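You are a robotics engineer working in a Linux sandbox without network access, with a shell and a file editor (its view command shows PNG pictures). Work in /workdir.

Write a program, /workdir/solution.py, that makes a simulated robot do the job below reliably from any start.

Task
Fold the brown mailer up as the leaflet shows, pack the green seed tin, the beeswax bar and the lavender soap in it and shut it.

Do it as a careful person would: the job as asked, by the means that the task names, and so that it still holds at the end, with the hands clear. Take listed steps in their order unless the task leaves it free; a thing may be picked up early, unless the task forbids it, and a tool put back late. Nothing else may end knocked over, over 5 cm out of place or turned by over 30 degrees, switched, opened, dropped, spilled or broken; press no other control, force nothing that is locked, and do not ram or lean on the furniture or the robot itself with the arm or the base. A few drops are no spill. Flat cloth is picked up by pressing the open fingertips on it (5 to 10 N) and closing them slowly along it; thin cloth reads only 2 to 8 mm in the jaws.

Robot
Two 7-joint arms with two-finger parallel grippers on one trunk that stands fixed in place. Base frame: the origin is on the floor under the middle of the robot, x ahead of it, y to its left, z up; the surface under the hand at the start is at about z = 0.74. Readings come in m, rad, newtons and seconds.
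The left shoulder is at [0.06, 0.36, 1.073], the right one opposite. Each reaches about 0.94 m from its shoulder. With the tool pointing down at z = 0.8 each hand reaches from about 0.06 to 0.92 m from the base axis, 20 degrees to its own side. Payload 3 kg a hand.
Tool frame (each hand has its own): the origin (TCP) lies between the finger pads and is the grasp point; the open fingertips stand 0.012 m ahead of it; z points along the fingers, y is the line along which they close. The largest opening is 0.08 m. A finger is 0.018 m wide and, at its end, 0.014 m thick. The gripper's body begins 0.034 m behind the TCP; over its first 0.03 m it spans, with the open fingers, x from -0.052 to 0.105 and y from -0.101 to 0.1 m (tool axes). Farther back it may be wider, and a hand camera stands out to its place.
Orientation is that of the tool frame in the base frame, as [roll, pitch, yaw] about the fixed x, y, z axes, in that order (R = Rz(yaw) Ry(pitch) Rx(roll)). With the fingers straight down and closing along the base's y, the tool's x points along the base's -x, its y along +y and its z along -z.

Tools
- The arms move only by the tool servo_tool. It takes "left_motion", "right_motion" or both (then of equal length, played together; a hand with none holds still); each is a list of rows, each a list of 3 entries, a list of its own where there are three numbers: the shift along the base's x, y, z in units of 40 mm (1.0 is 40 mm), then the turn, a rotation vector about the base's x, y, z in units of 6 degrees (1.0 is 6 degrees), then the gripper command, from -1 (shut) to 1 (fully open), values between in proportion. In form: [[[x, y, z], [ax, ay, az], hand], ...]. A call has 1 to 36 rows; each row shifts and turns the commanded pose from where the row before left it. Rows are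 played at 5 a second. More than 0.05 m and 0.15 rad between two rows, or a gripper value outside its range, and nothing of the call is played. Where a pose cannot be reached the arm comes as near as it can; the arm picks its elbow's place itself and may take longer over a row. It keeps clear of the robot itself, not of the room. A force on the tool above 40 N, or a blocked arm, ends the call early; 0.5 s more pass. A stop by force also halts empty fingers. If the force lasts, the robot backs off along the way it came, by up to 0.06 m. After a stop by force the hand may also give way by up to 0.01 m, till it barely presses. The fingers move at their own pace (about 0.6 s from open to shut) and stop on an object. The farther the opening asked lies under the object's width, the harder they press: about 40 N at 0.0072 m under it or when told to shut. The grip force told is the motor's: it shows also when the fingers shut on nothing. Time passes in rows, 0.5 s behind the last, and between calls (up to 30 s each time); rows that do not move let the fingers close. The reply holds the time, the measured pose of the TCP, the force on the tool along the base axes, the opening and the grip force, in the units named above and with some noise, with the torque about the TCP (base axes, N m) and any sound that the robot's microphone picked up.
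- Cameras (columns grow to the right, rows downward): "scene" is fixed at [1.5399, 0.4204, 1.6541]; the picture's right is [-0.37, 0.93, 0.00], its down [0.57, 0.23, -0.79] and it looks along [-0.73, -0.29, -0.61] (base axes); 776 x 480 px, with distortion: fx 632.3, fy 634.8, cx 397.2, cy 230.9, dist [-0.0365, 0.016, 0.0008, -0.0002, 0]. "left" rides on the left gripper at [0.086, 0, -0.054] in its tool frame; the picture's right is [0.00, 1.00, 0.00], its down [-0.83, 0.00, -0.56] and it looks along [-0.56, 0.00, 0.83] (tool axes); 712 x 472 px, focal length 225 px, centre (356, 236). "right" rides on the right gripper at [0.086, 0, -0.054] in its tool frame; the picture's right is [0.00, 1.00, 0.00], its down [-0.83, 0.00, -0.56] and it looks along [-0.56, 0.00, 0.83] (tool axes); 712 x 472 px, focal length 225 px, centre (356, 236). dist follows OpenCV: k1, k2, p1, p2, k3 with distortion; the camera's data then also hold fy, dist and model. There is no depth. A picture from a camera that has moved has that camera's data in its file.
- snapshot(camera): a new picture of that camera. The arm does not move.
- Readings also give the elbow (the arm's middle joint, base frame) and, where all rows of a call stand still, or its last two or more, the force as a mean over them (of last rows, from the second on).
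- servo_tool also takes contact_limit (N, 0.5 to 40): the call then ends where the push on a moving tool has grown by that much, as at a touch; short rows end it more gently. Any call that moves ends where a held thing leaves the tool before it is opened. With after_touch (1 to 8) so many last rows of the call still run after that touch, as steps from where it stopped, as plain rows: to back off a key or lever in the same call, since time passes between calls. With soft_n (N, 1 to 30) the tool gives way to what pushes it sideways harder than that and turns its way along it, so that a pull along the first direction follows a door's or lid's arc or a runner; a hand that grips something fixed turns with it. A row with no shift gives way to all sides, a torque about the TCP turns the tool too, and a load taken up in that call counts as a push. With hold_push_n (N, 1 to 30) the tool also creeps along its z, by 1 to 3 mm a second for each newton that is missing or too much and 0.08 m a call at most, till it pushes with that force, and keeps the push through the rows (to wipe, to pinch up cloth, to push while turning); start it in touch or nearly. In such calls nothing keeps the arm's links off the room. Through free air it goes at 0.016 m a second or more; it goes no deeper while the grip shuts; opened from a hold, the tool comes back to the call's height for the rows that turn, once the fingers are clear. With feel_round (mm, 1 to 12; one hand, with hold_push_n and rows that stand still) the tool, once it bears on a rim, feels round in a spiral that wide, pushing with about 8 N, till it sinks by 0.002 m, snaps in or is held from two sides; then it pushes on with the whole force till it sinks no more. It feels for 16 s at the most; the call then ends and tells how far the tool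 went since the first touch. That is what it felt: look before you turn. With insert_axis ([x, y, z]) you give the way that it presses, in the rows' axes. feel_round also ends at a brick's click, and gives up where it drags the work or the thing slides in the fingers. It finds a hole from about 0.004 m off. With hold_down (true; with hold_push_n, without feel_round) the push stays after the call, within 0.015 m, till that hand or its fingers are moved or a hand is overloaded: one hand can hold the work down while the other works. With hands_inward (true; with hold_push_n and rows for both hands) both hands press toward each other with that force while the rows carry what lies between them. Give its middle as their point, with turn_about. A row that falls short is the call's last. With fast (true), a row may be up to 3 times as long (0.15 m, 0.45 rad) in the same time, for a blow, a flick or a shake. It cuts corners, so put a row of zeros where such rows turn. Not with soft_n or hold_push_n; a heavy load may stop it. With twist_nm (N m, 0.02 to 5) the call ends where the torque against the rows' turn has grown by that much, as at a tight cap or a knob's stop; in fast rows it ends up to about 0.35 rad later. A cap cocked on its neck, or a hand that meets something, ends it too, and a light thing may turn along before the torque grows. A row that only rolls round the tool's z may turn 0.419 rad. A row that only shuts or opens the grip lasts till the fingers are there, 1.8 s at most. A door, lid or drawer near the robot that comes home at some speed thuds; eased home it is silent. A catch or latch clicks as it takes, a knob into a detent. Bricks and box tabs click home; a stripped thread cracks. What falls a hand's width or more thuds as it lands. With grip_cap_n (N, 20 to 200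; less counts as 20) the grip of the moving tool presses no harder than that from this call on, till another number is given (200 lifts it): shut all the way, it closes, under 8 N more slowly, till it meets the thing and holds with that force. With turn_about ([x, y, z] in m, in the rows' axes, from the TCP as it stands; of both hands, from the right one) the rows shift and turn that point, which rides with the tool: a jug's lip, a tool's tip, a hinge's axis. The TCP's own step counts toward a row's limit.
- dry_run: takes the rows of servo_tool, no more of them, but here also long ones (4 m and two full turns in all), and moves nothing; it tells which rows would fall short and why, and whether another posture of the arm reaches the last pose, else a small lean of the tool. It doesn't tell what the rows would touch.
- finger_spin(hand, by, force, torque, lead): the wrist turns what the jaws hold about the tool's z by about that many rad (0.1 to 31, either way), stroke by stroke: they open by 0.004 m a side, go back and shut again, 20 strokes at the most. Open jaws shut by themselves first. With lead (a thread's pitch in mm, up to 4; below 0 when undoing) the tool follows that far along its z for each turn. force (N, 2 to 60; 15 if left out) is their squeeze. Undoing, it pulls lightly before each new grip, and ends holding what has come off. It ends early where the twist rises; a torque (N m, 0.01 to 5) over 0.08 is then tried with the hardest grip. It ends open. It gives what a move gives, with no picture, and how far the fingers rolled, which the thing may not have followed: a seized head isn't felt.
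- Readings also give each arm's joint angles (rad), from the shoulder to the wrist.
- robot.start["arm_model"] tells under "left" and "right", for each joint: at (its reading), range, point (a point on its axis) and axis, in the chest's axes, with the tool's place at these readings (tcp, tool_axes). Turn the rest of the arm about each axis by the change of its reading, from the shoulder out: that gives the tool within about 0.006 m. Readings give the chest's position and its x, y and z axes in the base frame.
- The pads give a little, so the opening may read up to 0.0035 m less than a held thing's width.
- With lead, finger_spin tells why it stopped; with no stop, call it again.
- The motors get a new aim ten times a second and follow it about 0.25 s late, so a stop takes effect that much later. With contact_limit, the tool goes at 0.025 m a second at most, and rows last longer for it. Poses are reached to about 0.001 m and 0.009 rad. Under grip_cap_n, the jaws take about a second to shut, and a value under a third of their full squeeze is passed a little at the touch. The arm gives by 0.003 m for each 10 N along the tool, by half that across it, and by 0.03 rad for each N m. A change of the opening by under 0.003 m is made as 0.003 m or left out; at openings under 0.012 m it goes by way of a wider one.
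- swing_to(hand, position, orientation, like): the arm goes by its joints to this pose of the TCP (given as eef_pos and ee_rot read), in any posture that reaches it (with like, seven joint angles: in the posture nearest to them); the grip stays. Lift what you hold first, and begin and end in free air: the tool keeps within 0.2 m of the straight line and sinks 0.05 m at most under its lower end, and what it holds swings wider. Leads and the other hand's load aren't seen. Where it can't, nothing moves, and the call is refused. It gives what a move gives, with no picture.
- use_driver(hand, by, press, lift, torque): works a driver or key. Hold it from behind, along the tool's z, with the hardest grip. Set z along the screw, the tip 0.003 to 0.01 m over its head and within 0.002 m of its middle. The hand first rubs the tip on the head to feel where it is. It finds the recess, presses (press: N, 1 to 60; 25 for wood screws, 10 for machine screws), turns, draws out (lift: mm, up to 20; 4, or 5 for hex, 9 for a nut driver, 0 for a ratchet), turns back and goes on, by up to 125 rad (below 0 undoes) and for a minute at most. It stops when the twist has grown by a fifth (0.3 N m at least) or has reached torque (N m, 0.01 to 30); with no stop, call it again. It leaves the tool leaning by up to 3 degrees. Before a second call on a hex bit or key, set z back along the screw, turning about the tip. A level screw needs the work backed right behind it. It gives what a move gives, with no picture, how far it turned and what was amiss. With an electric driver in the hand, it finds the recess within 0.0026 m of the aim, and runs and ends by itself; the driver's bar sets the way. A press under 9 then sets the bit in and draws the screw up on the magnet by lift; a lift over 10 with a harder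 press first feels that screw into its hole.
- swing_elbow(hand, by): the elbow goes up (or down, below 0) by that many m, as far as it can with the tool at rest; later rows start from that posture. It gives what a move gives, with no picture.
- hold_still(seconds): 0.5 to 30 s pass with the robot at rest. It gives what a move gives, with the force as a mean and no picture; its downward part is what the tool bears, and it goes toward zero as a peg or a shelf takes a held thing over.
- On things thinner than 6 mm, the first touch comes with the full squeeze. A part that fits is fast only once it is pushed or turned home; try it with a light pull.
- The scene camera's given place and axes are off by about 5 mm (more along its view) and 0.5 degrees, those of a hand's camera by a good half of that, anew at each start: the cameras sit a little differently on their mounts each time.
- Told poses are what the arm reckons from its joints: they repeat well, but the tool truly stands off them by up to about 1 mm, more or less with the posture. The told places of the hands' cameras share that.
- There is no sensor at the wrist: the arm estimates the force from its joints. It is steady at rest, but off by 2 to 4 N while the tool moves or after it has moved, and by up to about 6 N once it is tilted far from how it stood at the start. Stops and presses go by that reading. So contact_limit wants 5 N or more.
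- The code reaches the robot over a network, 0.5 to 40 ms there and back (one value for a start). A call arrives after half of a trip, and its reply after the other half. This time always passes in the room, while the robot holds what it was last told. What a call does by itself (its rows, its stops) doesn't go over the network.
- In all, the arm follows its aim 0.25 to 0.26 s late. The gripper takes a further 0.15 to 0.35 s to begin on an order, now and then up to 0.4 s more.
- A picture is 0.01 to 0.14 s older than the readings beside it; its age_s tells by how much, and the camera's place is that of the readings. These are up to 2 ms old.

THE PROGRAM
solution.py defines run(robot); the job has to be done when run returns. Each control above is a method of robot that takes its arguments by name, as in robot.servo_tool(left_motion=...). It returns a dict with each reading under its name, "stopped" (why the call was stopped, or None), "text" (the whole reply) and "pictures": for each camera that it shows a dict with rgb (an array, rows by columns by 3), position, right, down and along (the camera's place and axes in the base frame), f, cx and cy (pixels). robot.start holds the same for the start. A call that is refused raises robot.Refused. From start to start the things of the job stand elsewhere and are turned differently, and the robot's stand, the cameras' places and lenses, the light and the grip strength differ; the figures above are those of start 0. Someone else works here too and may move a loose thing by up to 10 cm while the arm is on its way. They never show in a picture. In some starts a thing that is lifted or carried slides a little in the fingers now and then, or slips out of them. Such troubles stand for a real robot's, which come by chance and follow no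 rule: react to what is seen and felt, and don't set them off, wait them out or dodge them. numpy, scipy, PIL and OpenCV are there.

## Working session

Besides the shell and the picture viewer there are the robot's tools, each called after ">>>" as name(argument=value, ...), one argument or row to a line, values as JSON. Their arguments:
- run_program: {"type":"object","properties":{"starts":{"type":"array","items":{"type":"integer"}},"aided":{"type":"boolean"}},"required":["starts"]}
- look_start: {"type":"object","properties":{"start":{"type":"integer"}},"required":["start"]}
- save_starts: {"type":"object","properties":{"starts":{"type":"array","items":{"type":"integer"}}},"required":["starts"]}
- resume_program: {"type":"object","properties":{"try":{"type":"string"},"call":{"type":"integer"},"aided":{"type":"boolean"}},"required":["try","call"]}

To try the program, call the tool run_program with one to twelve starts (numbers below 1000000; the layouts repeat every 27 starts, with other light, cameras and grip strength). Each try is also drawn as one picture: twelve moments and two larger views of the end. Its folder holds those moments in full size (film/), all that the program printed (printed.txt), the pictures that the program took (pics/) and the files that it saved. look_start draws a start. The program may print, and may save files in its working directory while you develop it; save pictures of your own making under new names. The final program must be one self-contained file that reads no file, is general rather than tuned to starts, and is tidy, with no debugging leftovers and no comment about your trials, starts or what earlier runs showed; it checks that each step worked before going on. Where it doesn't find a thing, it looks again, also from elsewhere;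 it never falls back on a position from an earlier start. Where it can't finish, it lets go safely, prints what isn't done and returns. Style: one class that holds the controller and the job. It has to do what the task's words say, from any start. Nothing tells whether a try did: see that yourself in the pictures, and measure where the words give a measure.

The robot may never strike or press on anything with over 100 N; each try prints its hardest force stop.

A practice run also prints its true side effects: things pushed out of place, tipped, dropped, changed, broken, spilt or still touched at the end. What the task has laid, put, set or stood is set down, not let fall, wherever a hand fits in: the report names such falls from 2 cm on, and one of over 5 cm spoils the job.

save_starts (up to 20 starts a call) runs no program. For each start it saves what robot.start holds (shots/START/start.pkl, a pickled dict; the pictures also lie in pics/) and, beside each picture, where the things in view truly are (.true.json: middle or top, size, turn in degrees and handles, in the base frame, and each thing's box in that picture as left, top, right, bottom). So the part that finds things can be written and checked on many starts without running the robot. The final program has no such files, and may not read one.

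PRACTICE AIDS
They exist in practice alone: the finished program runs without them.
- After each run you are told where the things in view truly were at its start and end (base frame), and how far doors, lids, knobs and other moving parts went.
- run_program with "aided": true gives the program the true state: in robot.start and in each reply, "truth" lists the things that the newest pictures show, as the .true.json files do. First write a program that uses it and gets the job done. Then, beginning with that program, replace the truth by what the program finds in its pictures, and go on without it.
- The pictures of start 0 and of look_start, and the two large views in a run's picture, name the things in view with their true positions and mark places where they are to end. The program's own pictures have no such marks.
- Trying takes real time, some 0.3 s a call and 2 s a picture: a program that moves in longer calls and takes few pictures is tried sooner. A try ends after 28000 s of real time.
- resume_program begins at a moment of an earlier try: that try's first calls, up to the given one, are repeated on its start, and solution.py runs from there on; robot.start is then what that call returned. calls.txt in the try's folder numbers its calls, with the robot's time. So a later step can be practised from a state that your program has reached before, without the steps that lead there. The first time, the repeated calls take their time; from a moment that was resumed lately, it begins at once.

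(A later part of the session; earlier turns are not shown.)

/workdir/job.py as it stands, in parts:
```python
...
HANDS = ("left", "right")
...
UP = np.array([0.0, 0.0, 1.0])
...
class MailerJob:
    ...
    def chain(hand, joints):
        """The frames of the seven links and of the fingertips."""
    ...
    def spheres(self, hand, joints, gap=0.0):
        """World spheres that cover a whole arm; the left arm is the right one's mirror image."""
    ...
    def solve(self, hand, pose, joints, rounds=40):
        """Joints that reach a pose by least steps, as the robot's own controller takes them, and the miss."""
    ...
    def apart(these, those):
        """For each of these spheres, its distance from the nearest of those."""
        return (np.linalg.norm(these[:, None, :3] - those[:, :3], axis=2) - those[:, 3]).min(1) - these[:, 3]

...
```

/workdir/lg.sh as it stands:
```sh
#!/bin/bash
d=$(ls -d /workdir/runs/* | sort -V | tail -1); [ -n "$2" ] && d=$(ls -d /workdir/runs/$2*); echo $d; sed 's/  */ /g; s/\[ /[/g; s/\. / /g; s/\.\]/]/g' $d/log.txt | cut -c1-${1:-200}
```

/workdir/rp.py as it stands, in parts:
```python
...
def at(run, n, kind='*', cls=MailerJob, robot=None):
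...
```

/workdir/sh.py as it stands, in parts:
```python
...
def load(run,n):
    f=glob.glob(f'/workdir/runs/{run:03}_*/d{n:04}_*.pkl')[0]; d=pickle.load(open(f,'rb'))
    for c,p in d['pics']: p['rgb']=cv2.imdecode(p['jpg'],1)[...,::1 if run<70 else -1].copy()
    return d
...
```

```bash
cd /workdir && cat > x1.py <<'E'
from rp import *
nm=['upper']*4+['elbow']*3+['fore']*3+['bar']*4+['bulge']+['w6']*2+['body']*14+['finger']*6+['cam']*2+['box']*3+['wrist']*4
j=at('071_start6',30,'good')
def show(h,q):
    b=j.spheres(h,q,55); d=j.apart(b[10:],b[:3]); k=d.argmin(); print(q*100,j.chain(h,q)[7,:3,3],nm[10+k],round(d[k]), j.apart(b[10:17],b[:1]), j.apart(b[10:17],b[1:2]), j.apart(b[10:17],b[2:3]))
for q in ([-0.96,0.79,1.41,2.81,-1.41,0.79,-3.31],[-0.984, 0.789, 1.44, 2.819, -1.381, 0.798, -3.325],[-1.018, 0.916, 1.461, 2.817, -1.428, 0.922, -3.313]): show('left',np.array(q))
q=np.array([-0.984, 0.789, 1.44, 2.819, -1.381, 0.798, -3.325]); F=j.chain('left',q)[7]
for z in (20,40,80): show('left',j.solve('left',(F[:3,3]+z*UP,F[:3,:3]),q)[0])
import glob
best=[]
for f in glob.glob('runs/071_*/d*_*.pkl'):
    r=pickle.load(open(f,'rb'))['reply']
    for h in HANDS:
        q=np.array(r[h+'_joint angles']); b=j.spheres(h,q,55); best.append((j.apart(b[10:],b[:3]).min(),f,h,q))
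for d,f,h,q in sorted(best,key=lambda o:o[0])[:8]: print(round(d),f,h,q*100)
for d,f,h,q in sorted(best,key=lambda o:-o[3][3])[:8]: print(round(d),f,h,q*100)
E
python3 x1.py
```

```text
[ -96.   79.  141.  281. -141.   79. -331.] [289.6 125.3  66.9] bar 51 [ 58.7  67.4  89.5 121.1 143.5 194.3 214.8] [ 51.3  76.1 110.3 149.9 177.1 218.9 240.3] [ 63.7 100.5 142.1 186.5 216.5 250.3 272. ]
[ -98.4   78.9  144.   281.9 -138.1   79.8 -332.5] [287.3 126.1  71.8] bar 50 [ 57.6  65.9  87.9 119.5 141.7 192.2 213.9] [ 50.4  75.  109.  148.6 175.8 217.3 239.7] [ 62.9  99.6 141.2 185.5 215.6 249.  271.7]
[-101.8   91.6  146.1  281.7 -142.8   92.2 -331.3] [287.7 126.8  75.5] bar 50 [ 57.1  65.5  87.6 119.3 141.7 192.6 216. ] [ 49.8  74.6 108.8 148.4 175.7 217.6 242.5] [ 62.5  99.3 141.  185.4 215.5 249.3 275.1]
[-106.8   79.4  155.2  283.7 -130.2   83.2 -337.1] [287.3 126.1  91.8] bar 49 [ 56.3  63.9  85.4 116.7 138.8 187.8 212.9] [ 49.3  73.4 107.1 146.5 173.5 213.9 239.5] [ 62.2  98.5 139.9 184.  213.9 246.5 272.1]
[-114.6   80.1  166.3  285.1 -121.9   86.5 -341.7] [287.3 126.1 111.8] bar 50 [ 56.7  63.7  84.7 115.6 137.4 184.6 212.9] [ 49.8  73.3 106.6 145.7 172.5 211.4 240. ] [ 62.8  98.6 139.6 183.6 213.2 244.6 273.1]
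[-129.1   81.4  188.3  286.4 -104.3   92.7 -351. ] [287.  126.1 152. ] bar 56 [ 62.7  68.8  88.7 118.6 139.4 181.5 215.8] [ 55.8  78.  110.2 148.4 174.3 209.  243.2] [ 68.  102.5 142.5 185.8 214.7 242.8 276.5]
47 runs/071_start14/d0060_good.pkl right [  61.8    7.7   39.1  283.3 -171.    69.3  -35.3]
50 runs/071_start6/d0034_look.pkl left [ -98.6   78.9  144.2  281.9 -137.9   79.9 -332.7]
51 runs/071_start6/d0030_good.pkl left [ -95.8   78.9  140.7  281.2 -140.5   78.9 -331.1]
63 runs/071_start14/d0563_good.pkl right [-116.8   89.2  146.6  274.9 -133.9   99.8 -295.5]
67 runs/071_start14/d0565_good.pkl right [-103.    90.6  126.   271.2 -148.9   93.4 -287.8]
67 runs/071_start6/d0070_good.pkl left [  70.    15.5   41.4  273.1 -183.3   68.2  -42.4]
71 runs/071_start14/d0567_good.pkl right [ -96.7   94.6  116.4  268.1 -157.3   92.5 -284. ]
81 runs/071_start14/d0619_good.pkl right [  -9.4   43.1   67.7  268.8 -111.9   37.2 -290.8]
154 runs/071_start25/d0016_good.pkl left [ 35.3  -6.1  -5.2 291.3  49.6  47.6  55.5]
121 runs/071_start14/d0027_good.pkl right [ 49.4   3.1   4.9 291.3  -0.7  19.9 -72.1]
173 runs/071_start25/d0027_good.pkl left [ 51.1   1.7  20.9 286.8  73.8  38.4  73.5]
174 runs/071_start25/d0018_good.pkl left [ 36.5  14.1  -0.7 286.1  73.7  35.1  36. ]
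131 runs/071_start6/d0126_look.pkl left [ 52.7  -2.1   1.2 285.2   0.   30.5 -51.1]
130 runs/071_start14/d0590_good.pkl left [  51.8    1.2   22.5  284.7   -2.3   36.8 -316.3]
153 runs/071_start24/d0501_good.pkl right [ 77.    5.9   8.2 283.3  27.8  19.7 -96.5]
47 runs/071_start14/d0060_good.pkl right [  61.8    7.7   39.1  283.3 -171.    69.3  -35.3]
```

```bash
cd /workdir && grep -h "heard" runs/07*/log.txt runs/069*/log.txt | sed 's/  */ /g' | cut -c1-260; echo; ./lg.sh 230 071_start14 | awk '/== step 8/,/== step 10/' | cut -c1-230 | grep -n "roll_side\|LOOK\|==\|--" | sed -n 1,75p
```

```text
 465 866s roll_side:1518 r [86.9 -0.4 60.8] e[-1.1 -0.4 7.8] F[ 1.5 -4.9 16. ] g0.0 rfe=90 rwt=80 riw=99 heard: click 
 284 551s insist:1532<roll_side:1512 l [-90.8 0.8 19.7] e[-0.3 0.8 10.7] F[ 1.6 -6.1 24.4] g9.6 bw=87 lwt=84 liw=96 heard: click 
 350 649s insist:1532<roll_side:1512 r [89. 1.4 20.5] e[-1.5 1.4 11.5] F[ 7.5 -3.6 21.4] g9.6 rwt=80 riw=100 heard: click 
 396 762s insist:1532<roll_side:1512 l [-89.8 0.6 19.5] e[ 0.7 0.6 10.5] F[-0.4 -7.2 23.9] g9.5 lwt=82 liw=99 heard: click 
 490 905s roll_side:1518 r [86.7 0.3 60.3] e[-1.3 0.3 7.3] F[ 0.1 -4.1 11.8] g0.0 row=90 rwt=91 riw=88 heard: click 
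 150 578s insist:1348<roll_side:1331 l [-90.3 0.5 18.1] e[0.2 0.5 9.1] F[-2.8 -4.7 20. ] g9.5 bw=88 lwt=84 liw=97 heard: click 
 198 651s insist:1348<roll_side:1331 r [90.3 0.5 18.9] e[-0.2 0.5 9.9] F[ 2.7 -7.8 20.6] g9.5 rwt=82 riw=98 heard: click 

1:== step 8 locking a side wall at call 368
2: 369 700s travel:495<take_hold:1166<roll_side:1480 r [73.3 -64.1 102.8] e F[-0.2 -1.7 1.6] g0.0 
3: 370 701s travel:504<take_hold:1166<roll_side:1480 r [73.1 -65.8 102.9] e[-0.2 -0.8 0 ] F[0.4 -2.3 -0.1] g35.9 
4: 373 LOOK look:873<take_hold:1167<roll_side:1480 1s [273, 273] moved [0.4 -0.2 -0.1] ERR [1.6 -0.3 0.1] riw=-6 rlw=114 liw=-4 llw=37
5: 374 703s take_hold:1168<roll_side:1480 r [72.4 -66.1 68.6] e[-0.9 -0.6 0.8] F[-2.7 -0.9 -1.3] g35.9 
6: 375 705s take_hold:1169<roll_side:1480 r [55.9 -60.6 37.4] e[-0.1 -1.3 -0.6] F[1.2 -0.9 0 ] g35.9 
7: 376 706s grip:425<take_hold:1171<roll_side:1480 r [55.8 -60.6 37.5] e[-0.2 -1.3 -0.5] F[0.6 -0.9 0 ] g2.9 x=634 y=33 yaw=-95 
8: 377 709s travel:495<right_back_wall:1461<roll_side:1482 l [-86 42 96.9] e F[0.8 -0.4 -0.5] g0.0 
9: 378 710s travel:504<right_back_wall:1461<roll_side:1482 l [-85.6 41.2 96.6] e[0.4 -0.3 -0.3] F[0 1.2 -0.3] g27.9 
10: 379 712s right_back_wall:1462<roll_side:1482 l [-85.6 41.3 41.1] e[0.4 -0.2 -0.8] F[-1.6 1.3 0.8] g27.9 bw=72 
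11: 380 714s grip:425<right_back_wall:1463<roll_side:1482 l [-83.5 40.1 41.1] e[2.5 -1.4 -0.8] F[1 -1 0.8] g2.9 fw=80 lbe=94 y=36 
12: 381 716s right_back_wall:1464<roll_side:1482 l [-84.8 24.6 35.1] e[1.2 0.5 2.3] F[-0.2 2 2.9] g2.9 fw=84 bw=93 tilt=3 
13: 382 725s wait:428<right_back_wall:1465<roll_side:1482 l [-84.7 24.6 34.7] e[1.3 0.5 1.9] F[0 2.1 2.3] g2.9 | r [55.2 -60.5 37.6] e[-0.8 -1.3 -0.4] F[-3.6 -2.8 -0.6] g3.0 
14: 383 727s grip:425<right_back_wall:1466<roll_side:1482 l [-84.3 24.8 34.9] e[1.7 0.7 2.1] F[-1.8 0 -1.4] g23.8 fw=81 bw=89 y=33 tilt=0 
15: 384 728s right_back_wall:1467<roll_side:1482 l [-86.1 8.4 73.6] e[-0.1 -0.3 -1.5] F[-1.2 -0.4 -1.9] g23.8 
16: 385 729s travel:493<roll_side:1489 l [-85.8 8.4 150.3] e[0.2 -0.3 0.3] F[-2.1 0.5 -3.9] g23.8 
17: 386 732s travel:495<roll_side:1489 l [-231.7 -21.4 109 ] e F[-1.4 0.2 -1.1] g23.8 bw=87 
18: 387 733s travel:504<roll_side:1489 l [-231.1 -22.3 108.5] e[0.5 -0.3 -0.8] F[-0.5 0.2 -0.4] g0.0 
19: 390 LOOK look:873<roll_side:1490 1s [247, 80] moved [2.9 -3.9 -4.9] ERR [1.3 0.8 0.2] riw=-5 rlw=116 liw=-4 llw=36
20: 391 737s roll_side:1492 l [-231.2 -23.1 39.2] e[0.4 -1.1 -0.1] F[0.4 0.2 1.3] g0.0 | r [64.5 -58.5 43.1] e[0.1 -1 -0.5] F[-1.9 0.8 0.4] g2.9 row=10 y=31 tilt=9 
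21: 392 741s roll_side:1494 l [-170.5 -22.5 81.9] e[0.4 -0.5 0.1] F[-3 2.7 -1.3] g0.0 | r [57 -57.5 38.1] e[-0.2 -0.1 0.1] F[0.7 0.2 -0.4] g2.9 row=1 low=46 lwt=9 liw=8 y=33 tilt=0 
22: 393 746s roll_side:1497 l [-55.1 -0.8 72 ] e[0.2 -0.8 0.4] F[-5 -0.6 1.7] g0.0 bw=85 lfe=98 lbe=106 low=91 lwt=64 liw=11 x=636 
23: 394 751s wait:428<roll_side:1498 l [-55 -0.8 71.9] e[0.3 -0.8 0.3] F[-4.6 -0.3 1.6] g0.0 | r [57.5 -57.3 37.8] e[0.3 0.1 -0.2] F[1.1 1.3 -2 ] g2.9 
24: 395 754s roll_side:1499 l [-175 -0.2 90.7] e[0.1 -0.2 0.3] F[-1.6 0.5 -2.4] g0.0 lfe=95 lbe=99 low=51 lwt=36 liw=2 
25: 396 755s roll_side:1503 l [-201.4 -0.6 85.1] e[0.2 -0.6 0.3] F[-0.5 1.6 -1.3] g54.3 
26: 397 756s grip:425<roll_side:1504 l [-201.2 -0.5 85.2] e[0.4 -0.5 0.4] F[-0.7 1.7 -1.2] g54.3 
27: 398 760s roll_side:1505 l [-84.5 -0.3 70.3] e[0.5 -0.3 0.8] F[-3.6 0.8 0.9] g54.1 low=91 lwt=61 liw=8 
28: 399 762s roll_side:1506 l [-69.5 -0.2 54.3] e[0.6 -0.2 0.7] F[-2.9 0.5 3 ] g54.3 lwt=78 liw=13 
29: 400 763s insist:1532<roll_side:1508 l [-70.1 0.3 42.2] e[0.5 0.3 1.5] F[-0.8 0.3 2.4] g54.3 lwt=81 liw=29 
30: 401 765s grip:425<roll_side:1509 l [-69.9 0.6 41.8] e[0.7 0.6 1.1] F[-1.3 -0 2.2] g51.5 
31: 402 766s insist:1532<roll_side:1508 l [-75.8 0.5 30.5] e[-0.3 0.5 0.5] F[1.8 0.4 2 ] g51.5 lbe=96 lwt=83 liw=47 
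32: 403 767s grip:425<roll_side:1509 l [-75.6 0.3 31 ] e[-0.1 0.3 1 ] F[-0.9 -0.5 1.8] g42.2 lfe=89 lbe=90 low=88 liw=50 x=634 
33: 404 768s insist:1532<roll_side:1508 l [-79.9 -0.1 24.7] e[0.6 -0.1 0.7] F[1.1 -1 0.7] g41.8 liw=59 
34: 405 769s grip:425<roll_side:1509 l [-80 -0.1 24.8] e[0.5 -0.1 0.8] F[1.7 0.3 0.9] g32.5 liw=65 
35: 406 770s insist:1532<roll_side:1508 l [-84 -0.1 21.9] e[1 -0.1 0.9] F[2 0.3 0.2] g32.1 liw=71 
36: 407 771s grip:425<roll_side:1509 l [-84.6 0.2 21 ] e[0.4 0.2 0 ] F[-0.8 0.1 -0.4] g20.5 liw=82 
37: 408 772s insist:1532<roll_side:1508 l [-87.5 0.2 21 ] e[1 0.2 0 ] F[1.6 0 -1 ] g23.6 lwt=82 
38: 409 774s grip:425<roll_side:1509 l [-87.3 0.4 20.9] e[1.2 0.4 -0.1] F[-1.6 1.8 -1.5] g15.6 lwt=74 liw=98 STOP stopped in row 1 (left hand): the held thing left the tool; the commanded pose is now the measured one
39: 410 775s insist:1532<roll_side:1510 l [-89.6 0.1 21.5] e[0.9 0.1 0.5] F[1.6 -1.1 -1.3] g15.4 y=35 
40: 411 776s grip:425<roll_side:1511 l [-90.5 -0.2 21.2] e[0 -0.2 0.2] F[0.1 -0.9 -0.7] g9.3 low=90 lwt=71 liw=109 
41: 412 778s insist:1532<roll_side:1512 l [-90.3 1 19.2] e[0.2 1 10.2] F[-2.2 -6.8 19.9] g9.3 lwt=73 liw=107 y=33 
42: 413 781s grip:425<roll_side:1513 l [-90.3 1 19.1] e[0.2 1 10.1] F[-0.5 0.6 -0.3] g24.3 
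43: 414 783s roll_side:1515 l [-88.2 0 85.1] e[-0.2 0 0.1] F[-2 0.1 -1.3] g24.3 
44: 415 784s grip:425<roll_side:1516 l [-88.4 0.1 85.6] e[-0.4 0.1 0.6] F[-1.7 -1 -1.1] g0.0 
45: 416 785s roll_side:1517 l [-88.2 0.5 70.6] e[-0.2 0.5 0.6] F[-2.5 -0.6 0.1] g0.0 
46: 417 788s roll_side:1518 l [-88.1 0.4 60.9] e[-0.1 0.4 7.9] F[-2.5 -2.3 13.6] g0.0 lwt=78 liw=101 
47: 418 790s roll_side:1519 l [-88.6 -0.6 100.9] e[-0.6 -0.6 0.9] F[0.8 0.2 -2.6] g0.0 
48: 419 791s grip:425<let_go:452<roll_side:1522 r [57.3 -57.8 37.8] e[0.1 -0.3 -0.2] F[-0.7 -0.2 -0.4] g29.8 
49: 420 793s let_go:453<roll_side:1522 r [83.2 -64.9 80.4] e[0.7 -0.7 -0.2] F[0.8 -0.3 -1.1] g29.8 
50: 421 794s grip:425<let_go:454<roll_side:1522 r [83.1 -64.9 80.5] e[0.6 -0.7 -0.1] F[0.7 -0.3 -1 ] g0.0 
51: 422 798s travel:495<park:523<roll_side:1523 l [-189.8 -131 314.8] e F[-1 1.7 -2.2] g0.0 
52: 423 800s travel:495<park:523<roll_side:1523 r [209 -99.1 314.6] e F[0 -0.6 1.5] g0.0 
53: 426 LOOK look:873<roll_side:1524 2s [322, 301, 63] moved [-0.5 -0.5 0.1] low=90 ERR [1 0.4 0.4] rwt=4 riw=-4 rlw=110 lwt=11 liw=-10 llw=32
54:-- locking a side wall: fw=82 bw=84 lid=-30 rfe=94 rbe=98 lfe=90 lbe=89 low=90 lwt=78 liw=101 x=634 y=33 yaw=-95 est [635.4 33.6 -94.4 80.1 84.2 -29.8 0.3 93 97.7 0.5 4.4 -3.9 109.4 90 90 90 90 90 32.5]
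55:== ok locking a side wall tries 1 real 296s
56:== step 9 locking a side wall at call 426
57: 427 804s travel:495<take_hold:1166<roll_side:1480 l [-73.5 -65.2 102.1] e F[-1.2 1.3 1 ] g0.0 
58: 428 805s travel:504<take_hold:1166<roll_side:1480 l [-73.1 -64.4 102.9] e[0.1 0.6 0 ] F[-1.4 -0 2 ] g35.9 
59: 431 LOOK look:873<take_hold:1167<roll_side:1480 1s [321, 152] moved [-0.2 -0.3 0.2] ERR [0.8 0.1 0.6] riw=-4 rlw=111 lwt=12 liw=-11 llw=31
60: 432 807s take_hold:1168<roll_side:1480 l [-72.6 -64.8 68.1] e[0.6 0.2 0.2] F[-1.8 0.5 -0.2] g35.9 
61: 433 809s take_hold:1169<roll_side:1480 l [-56 -59 37.8] e[-0 -0 -0.2] F[-2.1 0.4 2.2] g35.9 
62: 434 810s grip:425<take_hold:1171<roll_side:1480 l [-56 -59.1 37.8] e[-0 -0.1 -0.2] F[-2.7 0.2 2.7] g2.9 x=638 y=38 yaw=-90 
63: 435 812s travel:495<roll_side:1489 r [232 -21.7 109.5] e F[0.6 -1.6 0.7] g0.0 
64: 438 LOOK look:873<roll_side:1490 1s [214, 170] moved [3.2 4 4.9] ERR [3 0.3 2.1] riw=-5 rlw=112 lwt=12 liw=-11 llw=27
65: 439 815s roll_side:1492 l [-63.7 -56.9 43.7] e[0.3 0.3 -0 ] F[-0.8 -1.4 5.6] g2.9 | r [230.9 -22.5 38.5] e[-0.6 -0.5 -0.8] F[-0.8 -1.4 0.6] g0.0 y=40 tilt=10 
66: 440 820s roll_side:1494 l [-56.6 -56.7 38 ] e[0.3 0.5 0 ] F[-4.3 -0 -0.6] g2.9 | r [170.3 -21.9 81.6] e[-0.7 0.1 -0.1] F[0.6 -0.3 -1.6] g0.0 row=45 rwt=10 riw=9 y=38 tilt=0 
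67: 441 824s roll_side:1497 r [55.3 -0.6 72.1] e[0 -0.6 0.5] F[3.2 -1.7 2.7] g0.0 rfe=100 rbe=106 row=92 rwt=64 riw=11 
68: 442 830s wait:428<roll_side:1498 l [-56.8 -57.1 38 ] e[0.1 0.1 0 ] F[-3.6 2.6 0.3] g2.9 | r [55.2 -0.6 72.2] e[-0.1 -0.6 0.6] F[2.9 -1.5 2.7] g0.0 
69: 443 833s roll_side:1499 r [174.7 -0.5 90.9] e[-0.4 -0.5 0.5] F[0.1 -0.4 0.6] g0.0 rfe=94 rbe=98 row=51 rwt=36 riw=2 
70: 444 834s roll_side:1503 r [201 -0.5 84.5] e[-0.6 -0.5 -0.3] F[-1.7 -0.7 2.3] g54.0 
71: 445 835s grip:425<roll_side:1504 r [200.9 -0.5 84.7] e[-0.7 -0.5 -0.1] F[-1.6 -0.8 2.1] g54.0 
72: 446 839s roll_side:1505 r [84.2 -0.9 70.2] e[-0.9 -0.9 0.7] F[2.8 1.3 0.2] g53.8 row=91 rwt=61 riw=8 
73: 447 841s roll_side:1506 r [69.8 -0.6 54.8] e[-0.3 -0.6 1.2] F[0.3 -0 2.3] g53.8 rfe=96 rwt=80 riw=10 
74: 448 842s insist:1532<roll_side:1508 r [70.4 -0.5 41 ] e[-0.3 -0.5 0.3] F[0.1 0.8 4.5] g54.0 rwt=83 riw=28 
75: 449 843s grip:425<roll_side:1509 r [70.4 -0.6 41.5] e[-0.3 -0.6 0.8] F[-0.2 0.8 3.6] g50.9 
```

```bash
cd /workdir && for s in 14 6 24; do ./lg.sh 250 071_start$s | awk '/== step 5/,/== step 6/' | grep "fold_walls\|TROUBLE\|--" | grep -v "travel\|take_hold\|settle" | cut -c1-250; echo; done
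```

```text
 229 LOOK look:873<pin:1310<fold_walls:1383 1s [246, 246] moved [0.3 0 -0 ] ERR [2 -0.7 0.2] 
 230 375s pin:1311<fold_walls:1383 r [-9.9 -22.1 11.4] e[0.1 -0.1 0.4] F[-0.7 0.3 1.6] g0.0 
 231 376s press:438<pin:1312<fold_walls:1383 r [-10.1 -22.4 2.2] e[-0.1 -0.4 1.3] F[-0.9 -1.1 5.4] g0.0 
 232 377s press:438<pin:1312<fold_walls:1383 r [-10 -22.4 2.1] e[-0 -0.4 4.5] F[-5.2 -3.5 15 ] g0.0 
 233 379s press:438<fold_walls:1384 r [-9.3 -20.9 5 ] e[0.7 1.1 10.2] F[-6.4 1.6 24 ] g0.0 y=-27 
 234 380s press:438<fold_walls:1384 r [-9.2 -20.9 5 ] e[0.8 1.1 7.3] F[-4.8 1.6 20.3] g0.0 
 236 385s fold_walls:1386 l [0.2 125.8 27.2] e[0.2 -0.3 0.7] F[0.3 2.8 1.9] g0.0 bw=56 
 237 391s fold_walls:1387 l [1 33.1 38.9] e[1 15.6 17.9] F[-1.1 3.4 5.3] g0.0 | r [-8.7 -21.8 5.7] e[1.3 0.2 7.9] F[-1.3 0.8 1.7] g10.1 bw=119 lid=-4 x=569 y=-32 STOP stopped in row 24 (right hand): the force on the tool passed its limit at 40 N (the
 238 392s fold_walls:1387 r [-8.7 -21.7 5.2] e[1.3 0.3 7.5] F[-5.2 -0.1 18.5] g0.4 
 239 393s fold_walls:1387 l [1 20 29.1] e[1 2.5 8.1] F[-3.2 13 25 ] g0.0 bw=138 lid=-49 rbe=-5 lbe=-5 
 240 396s wait:428<fold_walls:1388 l [1.1 19.7 28.8] e[1.1 2.2 7.8] F[-2.4 12 24.5] g0.0 | r [-8.7 -21.7 5.2] e[1.3 0.3 7.5] F[-4.2 -1.2 17.3] g0.4 lid=-50 rbe=-8 lbe=-8 
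 241 397s lift_off:445<fold_walls:1389 r [-9.9 -22.5 22.9] e[0.1 -0.5 -1.1] F[-1.1 -0.7 -2.4] g0.0 bw=140 lid=-52 
 242 400s fold_walls:1390 r [-0.1 -119.2 34.3] e[-0.1 -0.1 -0 ] F[-1.4 -0.3 1.1] g0.0 bw=144 lid=-26 rbe=-17 lbe=-17 
 243 403s fold_walls:1391 l [1.7 15.2 23.2] e[1.7 0.1 7.7] F[-4.1 7.7 21.9] g0.0 bw=148 rbe=-25 lbe=-25 
 244 416s wait:428<fold_walls:1392 l [1.7 12.8 19.3] e[1.7 -2.2 3.8] F[1.2 0.5 14 ] g0.0 | r [-0.2 -119.4 33.9] e[-0.2 -0.3 -0.4] F[-1.4 -0.3 1.2] g0.0 bw=154 rbe=-52 lbe=-52 
 245 417s fold_walls:1393 l [-0.6 25.3 28.6] e[-0.6 -0.6 -2.4] F[0.5 -0.5 3.2] g0.0 bw=132 lid=-24 rbe=-28 lbe=-28 y=-34 
 246 422s fold_walls:1394 r [3.2 -37.9 51.4] e[3.2 -21.5 32.6] F[-0.5 -2.4 -2.1] g0.0 fw=97 bw=147 lid=-25 y=-16 tilt=4 STOP stopped in row 21 (right hand): the force on the tool passed its limit at 53 N (the readings are from after th
TROUBLE RuntimeError('stopped in row 21 (right hand): the force on the tool passed its limit at 53 N (the readings are from after the stop); the commanded pose is now the measured one') move:402<go:413<work:417<fold_walls:1394
-- standing both walls up: fw=97 bw=147 lid=-25 rbe=-28 lbe=-28 x=570 y=-16 yaw=4 tilt=4 est [569 -29.3 3.4 38.8 46.6 0.2 0.2 1 -0.1 0.9 -0.3 -0.7 0.9 0.5 0.2 1 -1.1 -0.7 1.6]
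 266 LOOK look:873<pin:1310<fold_walls:1383 1s [199, 55] moved [0.3 -0.1 -0.1] ERR [1.4 -0.3 0.3] bw=45 lid=147 tf=-7 rbe=23 rwt=5 riw=-4 rlw=139 liw=-4 llw=56
 267 456s pin:1311<fold_walls:1383 r [-10 -22.2 11.1] e[-0 -0.2 0.1] F[0.5 0.3 2.4] g0.0 
 268 457s press:438<pin:1312<fold_walls:1383 r [-10.1 -22.2 2.6] e[-0.1 -0.2 1.7] F[-1.3 -0.7 3.2] g0.0 
 269 458s press:438<pin:1312<fold_walls:1383 r [-10.1 -22.2 2.5] e[-0.1 -0.2 4.5] F[-4.3 -2.3 10.5] g0.0 
 270 460s press:438<fold_walls:1384 r [-9.3 -20.9 5 ] e[0.7 1.1 9.8] F[-7.2 0.1 24.4] g0.0 x=572 y=-30 
 271 461s press:438<fold_walls:1384 r [-9.3 -20.9 5.1] e[0.7 1.1 7.4] F[-3.7 4.1 16.8] g0.0 
 273 466s fold_walls:1386 l [0.1 126 27.1] e[0.1 -0 0.6] F[-0.3 1.8 0.6] g0.0 
 274 472s fold_walls:1387 l [1.2 22.4 30.5] e[1.2 4.9 9.6] F[-0.1 3.8 7.1] g0.0 | r [-8 -22.9 5.7] e[2 -0.9 8 ] F[-0.6 -1.6 -0.1] g0.0 bw=136 lid=-41 x=574 y=-33 STOP stopped in row 27 (right hand): the force on the tool passed its limit at 40 N (the
 275 473s fold_walls:1387 r [-8 -22.8 5.2] e[2 -0.8 7.5] F[-2.1 -4.3 17.8] g0.0 
 276 474s fold_walls:1387 l [1.2 18.9 26.5] e[1.2 1.4 5.6] F[-1.6 8.5 19.8] g0.0 bw=144 lid=-58 
 277 477s wait:428<fold_walls:1388 l [1.2 18.8 26.4] e[1.2 1.3 5.5] F[-1.4 8.5 20 ] g0.0 | r [-8 -22.8 5.1] e[2 -0.8 7.4] F[-1.4 -3.9 17.1] g0.0 
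 278 478s lift_off:445<fold_walls:1389 r [-11 -22.1 23 ] e[-1 -0.1 -1 ] F[-2.9 -0.8 -3.2] g0.0 bw=147 lid=-61 
 279 481s fold_walls:1390 r [-0.8 -118.9 34.1] e[-0.8 0.1 -0.2] F[-2.4 -0.4 1.3] g0.0 bw=150 lid=-31 rbe=-38 lbe=-38 
 280 484s fold_walls:1391 l [0.9 14 20.3] e[0.9 -1 4.8] F[-2.9 6.6 13.7] g0.0 bw=153 rbe=-45 lbe=-45 y=-35 
 281 496s wait:428<fold_walls:1392 l [0.8 13.6 19.5] e[0.8 -1.4 4 ] F[-1.7 4.7 11.6] g0.0 | r [-0.9 -119 33.9] e[-0.9 0 -0.4] F[-2.4 -0.4 2.2] g0.0 bw=155 rbe=-53 lbe=-53 
 282 498s fold_walls:1393 l [-0.6 24.7 29.3] e[-0.6 -1.2 -1.7] F[-0.5 1.4 1.9] g0.0 bw=132 lid=-29 rbe=-29 lbe=-29 x=572 y=-38 
 283 504s fold_walls:1394 r [0.2 -17.7 22.5] e[0.2 -1.3 3.6] F[-5.3 -4.2 11.5] g0.0 fw=139 bw=145 lid=-36 rfe=-3 lfe=-3 y=-19 
 284 516s wait:428<fold_walls:1396 l [0.4 26.9 30.3] e[0.4 1.1 -0.7] F[0.9 5.1 3.2] g0.0 | r [0 -16.6 21.5] e[0 -0.2 2.6] F[-4.1 -3 8.2] g0.0 fw=141 rfe=-9 lfe=-9 
 285 519s fold_walls:1398 l [0.3 104.8 41.4] e[0.3 -1 -1.6] F[1.7 0.8 -0.5] g0.0 | r [-0.2 -105.6 42.1] e[-0.2 0.2 -0.9] F[-1 0.8 -1.6] g0.0 fw=84 bw=96 lid=-30 rfe=-1 lfe=-1 y=-23 
 286 521s fold_walls:1399 l [-0.7 212.2 123.3] e[-0.7 -0.7 -2.3] F[0.1 1.4 1.2] g0.0 | r [-0.5 -115.6 93.3] e[-0.5 -0.1 -0.6] F[-0.5 -0.9 -0.7] g0.0 bw=89 
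 291 LOOK look:873<fold_walls:1403 2s [225, 225, 26] moved [0.9 9.1 0.3] fw=84 bw=85 lid=-23 ERR [1.7 -0.2 0.2] bw=-4 lid=6 rbe=18 rwt=5 riw=-4 rlw=138 lbe=13 llw=52
-- standing both walls up: fw=84 bw=89 lid=-30 rbe=-29 lbe=-29 x=572 y=-23 yaw=3 est [573.3 -23.2 3.7 84 85.3 -23.5 -2.7 -2.9 -11.1 -0.3 4.9 -4.2 137.8 -2.9 -16 0.2 3.5 -3.5 52.9]

 208 LOOK look:873<pin:1310<fold_walls:1383 1s [247, -2] moved [0.3 0.7 0 ] ERR [-0.3 -0.4 0.2] riw=-4
 209 338s pin:1311<fold_walls:1383 r [-10.1 -22.3 11.1] e[-0.1 -0.3 0.1] F[0.5 0.8 -0.2] g0.0 
 210 340s press:438<pin:1312<fold_walls:1383 r [-9.6 -22 2.8] e[0.4 -0 1.9] F[-1 0 3.8] g0.0 
 211 340s press:438<pin:1312<fold_walls:1383 r [-9.6 -22 2.7] e[0.4 -0 4.5] F[-1.5 -0.6 8.5] g0.0 
 212 342s press:438<fold_walls:1384 r [-9.4 -21.2 5.8] e[0.6 0.8 10.4] F[-4.7 -0.7 21.5] g0.0 
 213 343s press:438<fold_walls:1384 r [-9.3 -21.2 5.9] e[0.7 0.8 7.7] F[-3 0.4 16.2] g0.0 
 215 349s fold_walls:1386 l [0.1 126.7 25.6] e[0.1 0.7 -0.9] F[-2.9 -0.2 0.8] g0.0 bw=54 
 216 354s fold_walls:1387 l [3.6 27.5 35.8] e[3.6 10.1 14.8] F[-1.5 0.6 4.2] g0.0 | r [-8.1 -23.6 6.4] e[1.9 -1.6 8.2] F[1.5 -1.8 1.1] g0.0 bw=123 lid=-12 x=564 y=50 STOP stopped in row 27 (right hand): the force on the tool passed its limit at 40 N 
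 217 356s fold_walls:1387 r [-8.2 -23.2 5.6] e[1.8 -1.2 7.4] F[0.2 -8.5 17 ] g0.0 
 218 357s fold_walls:1387 l [3.7 19.7 29 ] e[3.7 2.2 8.1] F[0.2 2.8 24.8] g0.0 bw=135 lid=-43 
 219 359s wait:428<fold_walls:1388 l [3.6 19.4 28.5] e[3.6 2 7.5] F[0.6 2.2 23.2] g0.0 | r [-8.2 -23.2 5.6] e[1.8 -1.2 7.4] F[0.3 -9.5 16.8] g0.0 lid=-45 rbe=-3 lbe=-3 
 220 360s lift_off:445<fold_walls:1389 r [-10.7 -22.9 22.3] e[-0.7 -0.9 -1.7] F[1.4 -3.7 -2.5] g0.0 bw=138 lid=-49 
 221 364s fold_walls:1390 r [-0.5 -118.5 33.8] e[-0.5 0.6 -0.5] F[-0.7 -0.6 1.1] g0.0 bw=140 lid=-23 rbe=-9 lbe=-9 
 222 366s fold_walls:1391 l [1.7 17.3 22.9] e[1.7 2.3 7.4] F[-5 5.5 21.5] g0.0 bw=146 rbe=-18 lbe=-18 
 223 379s wait:428<fold_walls:1392 l [1.6 15.2 19.5] e[1.6 0.2 4 ] F[-1.1 0.9 12.2] g0.0 | r [-0.6 -118.5 33.9] e[-0.6 0.6 -0.4] F[-0.7 -0.5 1.5] g0.0 bw=151 rbe=-41 lbe=-41 
 224 380s fold_walls:1393 l [-0.7 25.8 29.1] e[-0.7 -0.1 -1.9] F[-3.6 -0.6 3.8] g0.0 bw=126 rbe=-20 lbe=-20 x=561 y=47 
 225 385s fold_walls:1394 r [1.4 -37.7 52.4] e[1.4 -21.2 33.5] F[0.2 -3.1 -0.9] g0.0 fw=96 bw=144 y=67 tilt=4 STOP stopped in row 21 (right hand): the force on the tool passed its limit at 54 N (the readings are from after th
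TROUBLE RuntimeError('stopped in row 21 (right hand): the force on the tool passed its limit at 54 N (the readings are from after the stop); the commanded pose is now the measured one') move:402<go:413<work:417<fold_walls:1394
-- standing both walls up: fw=96 bw=144 lid=-22 rbe=-21 lbe=-21 x=561 y=67 tilt=4 est [560.7 55 1.2 38.4 46.5 0.7 0.7 0.3 0.4 1.3 1.9 -4.3 1.1 0.3 0.5 1.2 0.3 -3.1 2.4]
 246 LOOK look:873<pin:1310<fold_walls:1383 1s [188, 92] moved [-0 0.5 -0 ] ERR [-0.7 -0.3 0 ] bw=-17 lid=27 tf=-8 rbe=21 rwt=5 riw=-6 rlw=8 lbe=6 lwt=5 liw=-8 llw=10
 247 418s pin:1311<fold_walls:1383 r [-10.2 -22.2 10.9] e[-0.2 -0.2 -0.1] F[-0.7 0 0.7] g0.0 
 248 420s press:438<pin:1312<fold_walls:1383 r [-9.9 -22.6 2.7] e[0.1 -0.6 1.8] F[-0.6 -0.5 3 ] g0.0 
 249 420s press:438<pin:1312<fold_walls:1383 r [-9.8 -22.5 2.6] e[0.2 -0.5 4.5] F[-2.6 -2.1 8.7] g0.0 
 250 422s press:438<fold_walls:1384 r [-9.2 -21.1 5.7] e[0.8 0.9 10.4] F[-6 -0.2 24.1] g0.0 
 251 423s press:438<fold_walls:1384 r [-9.1 -21.2 5.8] e[0.9 0.8 7.6] F[-4.6 0.8 19.2] g0.0 
 255 436s fold_walls:1386 l [-1.3 127.1 26.7] e[-1.3 1.1 0.2] F[-2.3 -2.3 1.5] g0.0 
 256 442s fold_walls:1387 l [0.5 23.8 30.4] e[0.5 6.3 9.5] F[-1.4 0.5 7.2] g0.0 | r [-7.8 -23.5 6.3] e[2.2 -1.5 8.1] F[0.7 -2.9 2.9] g0.0 bw=136 lid=-36 STOP stopped in row 27 (right hand): the force on the tool passed its limit at 40 N (the readings
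 257 443s fold_walls:1387 r [-7.8 -23.3 5.8] e[2.2 -1.3 7.6] F[-2.3 -6.8 17.8] g0.0 lid=-38 
 258 444s fold_walls:1387 l [0.5 20.7 26.6] e[0.5 3.2 5.7] F[-5.7 10.1 22.7] g0.0 bw=144 lid=-53 
 259 447s wait:428<fold_walls:1388 l [0.5 20.5 26.4] e[0.5 3 5.5] F[-5.1 9.4 21.7] g0.0 | r [-7.8 -23.3 5.7] e[2.2 -1.3 7.5] F[-1.5 -7 17.5] g0.0 rbe=-25 lbe=-25 
 260 448s lift_off:445<fold_walls:1389 r [-10.4 -22.1 22.4] e[-0.4 -0.1 -1.6] F[-0.5 -4.2 -1 ] g0.0 bw=146 lid=-58 
 261 451s fold_walls:1390 r [-1 -117.2 33.8] e[-1 1.9 -0.5] F[-0.8 -1.2 -0.9] g0.0 bw=150 lid=-28 rbe=-34 lbe=-34 
 262 454s fold_walls:1391 l [0.7 15.5 20.9] e[0.7 0.5 5.4] F[-3.8 5.5 19 ] g0.0 bw=152 rbe=-42 lbe=-42 y=50 
 263 466s wait:428<fold_walls:1392 l [0.6 14 18.3] e[0.6 -1 2.8] F[-1.5 0.5 12.5] g0.0 | r [-1 -117.4 33.8] e[-1 1.7 -0.5] F[-1.7 -0.2 0.7] g0.0 bw=158 rbe=-64 lbe=-64 
 264 468s fold_walls:1393 l [-0.7 24.2 28.6] e[-0.7 -1.7 -2.4] F[-2.1 -0.7 2.8] g0.0 bw=134 rbe=-35 lbe=-35 y=48 
 265 474s fold_walls:1394 r [1.1 -17.5 23.2] e[1.1 -1 4.3] F[-3.3 -7.8 12 ] g0.0 fw=139 bw=146 lid=-38 rfe=-4 lfe=-4 y=63 
 266 486s wait:428<fold_walls:1396 l [-0.4 26.4 29.8] e[-0.4 0.5 -1.2] F[-2.9 3.1 4.6] g0.0 | r [1.1 -16.2 21.8] e[1.1 0.3 2.9] F[-1.8 -4.3 10 ] g0.0 fw=142 rfe=-11 lfe=-11 
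 267 490s fold_walls:1398 l [-0.9 104.2 42.3] e[-0.9 -1.5 -0.8] F[-2.1 -1.8 -0.9] g0.0 | r [0.2 -104.9 41.7] e[0.2 0.9 -1.3] F[-0.4 -0.9 1.3] g0.0 fw=84 bw=95 lid=-28 rfe=-1 lfe=-1 
 268 491s fold_walls:1399 l [-0.8 211.7 123.7] e[-0.8 -1.3 -1.9] F[-1.8 0.6 -0.7] g0.0 | r [-0.2 -114.4 93 ] e[-0.2 1.1 -0.9] F[0.2 0.3 0.1] g0.0 bw=92 
 275 LOOK look:873<fold_walls:1403 2s [267, 267, -6] moved [0.3 10.4 0.6] fw=85 bw=91 lid=-27 ERR [-0.4 -0.4 0.2] rbe=25 rwt=5 riw=-6 lbe=22 lwt=6 liw=-7
-- standing both walls up: fw=84 bw=92 lid=-28 rbe=-35 lbe=-35 x=562 y=62 yaw=2 est [561.2 61.8 2.5 84.6 91 -26.8 0 -2.4 -9.8 0.2 4.9 -6.1 0.9 -3.3 -12.9 0.4 5.5 -6.6 1.8]

 143 LOOK look:873<pin:1310<fold_walls:1383 1s [252, 29] moved [-0 0.6 0 ] ERR [-1 -0.6 -0.1] 
 144 237s pin:1311<fold_walls:1383 r [-10.1 -21.8 11.8] e[-0.1 0.2 0.8] F[-0.3 -0.8 -0.1] g0.0 
 145 238s press:438<pin:1312<fold_walls:1383 r [-9.8 -21.9 2.6] e[0.2 0.1 1.7] F[-0.1 -0.6 2 ] g0.0 
 146 239s press:438<pin:1312<fold_walls:1383 r [-9.7 -21.8 2.5] e[0.3 0.2 4.5] F[-3.4 -2.3 9.3] g0.0 
 147 241s press:438<fold_walls:1384 r [-9.1 -20.5 5.5] e[0.9 1.5 10.3] F[-5.6 0.9 19.9] g0.0 
 148 242s press:438<fold_walls:1384 r [-9.1 -20.5 5.6] e[0.9 1.5 7.4] F[-3.8 1.7 14.5] g0.0 
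 150 247s fold_walls:1386 l [0.4 126.1 26.2] e[0.4 0 -0.3] F[2 0.3 0.2] g0.0 bw=55 
 151 253s fold_walls:1387 l [1.6 21.3 29.3] e[1.6 3.8 8.3] F[1.5 10.2 19.3] g0.0 bw=137 lid=-44 rbe=-4 lbe=-4 x=572 y=20 
 152 256s wait:428<fold_walls:1388 l [1.7 21 28.8] e[1.7 3.5 7.9] F[0.4 9.5 18.9] g0.0 | r [-8.2 -22.5 5.4] e[1.8 -0.5 7.2] F[-1.7 -2.9 14.7] g0.0 lid=-45 rbe=-6 lbe=-6 
 153 257s lift_off:445<fold_walls:1389 r [-10 -23.2 23.6] e[-0 -1.2 -0.4] F[0.6 -4.6 -2.5] g0.0 bw=139 lid=-48 
 154 261s fold_walls:1390 r [0.3 -119.4 34.8] e[0.3 -0.3 0.5] F[-0.4 -0.4 -0.4] g0.0 bw=143 lid=-23 rbe=-14 lbe=-14 
 155 264s fold_walls:1391 l [2.3 15.1 24.7] e[2.3 0.1 9.2] F[-0.8 4.6 21.5] g0.0 bw=147 rbe=-21 lbe=-21 y=17 
 156 276s wait:428<fold_walls:1392 l [2.4 13 21.4] e[2.4 -2 5.9] F[4.8 -2.2 13.5] g0.0 | r [0.2 -119.3 33.8] e[0.2 -0.2 -0.5] F[0.8 -0.7 -0.9] g0.0 bw=152 rbe=-42 lbe=-42 
 157 278s fold_walls:1393 l [0.1 25.3 31.5] e[0.1 -0.6 0.5] F[1.7 -2.4 3.6] g0.0 bw=126 lid=-21 rbe=-20 lbe=-20 y=13 
 158 284s fold_walls:1394 r [1.6 -18.7 22 ] e[1.6 -2.2 3.1] F[-1.5 -6.4 9.8] g0.0 fw=138 bw=142 lid=-30 rfe=-3 lfe=-3 y=35 
 159 296s wait:428<fold_walls:1396 l [0.7 26.7 32.4] e[0.7 0.8 1.4] F[2.1 1.5 4.3] g0.0 | r [1.7 -18.2 21.1] e[1.7 -1.7 2.2] F[-0.1 -4.4 8 ] g0.0 fw=140 rfe=-7 lfe=-7 
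 160 299s fold_walls:1398 l [0.2 105.8 43.2] e[0.2 0 0.1] F[2.9 -1.7 1 ] g0.0 | r [0.9 -105.8 42.3] e[0.9 0 -0.7] F[0.6 -0.2 -1.1] g0.0 fw=83 bw=92 lid=-22 rfe=-1 lfe=-1 
 161 300s fold_walls:1399 l [0.5 212.3 125.6] e[0.5 -0.7 0 ] F[2.4 -2.8 -0.6] g0.0 | r [1.4 -115.9 93.3] e[1.4 -0.4 -0.6] F[0.4 -0.2 -1.5] g0.0 bw=88 
 166 LOOK look:873<fold_walls:1403 2s [292, 292] moved [1.2 12.2 0 ] fw=83 bw=88 lid=-22 ERR [-0.9 -0.2 -0 ] 
-- standing both walls up: fw=83 bw=88 lid=-22 rbe=-21 lbe=-21 x=571 y=34 yaw=5 est [569.9 33.6 4.9 82.9 87.8 -21.9 -0.3 -3 -20 0.1 0.8 -1.1 -0 -3.8 -19.5 0.5 0.6 -1.9 0.5]
```

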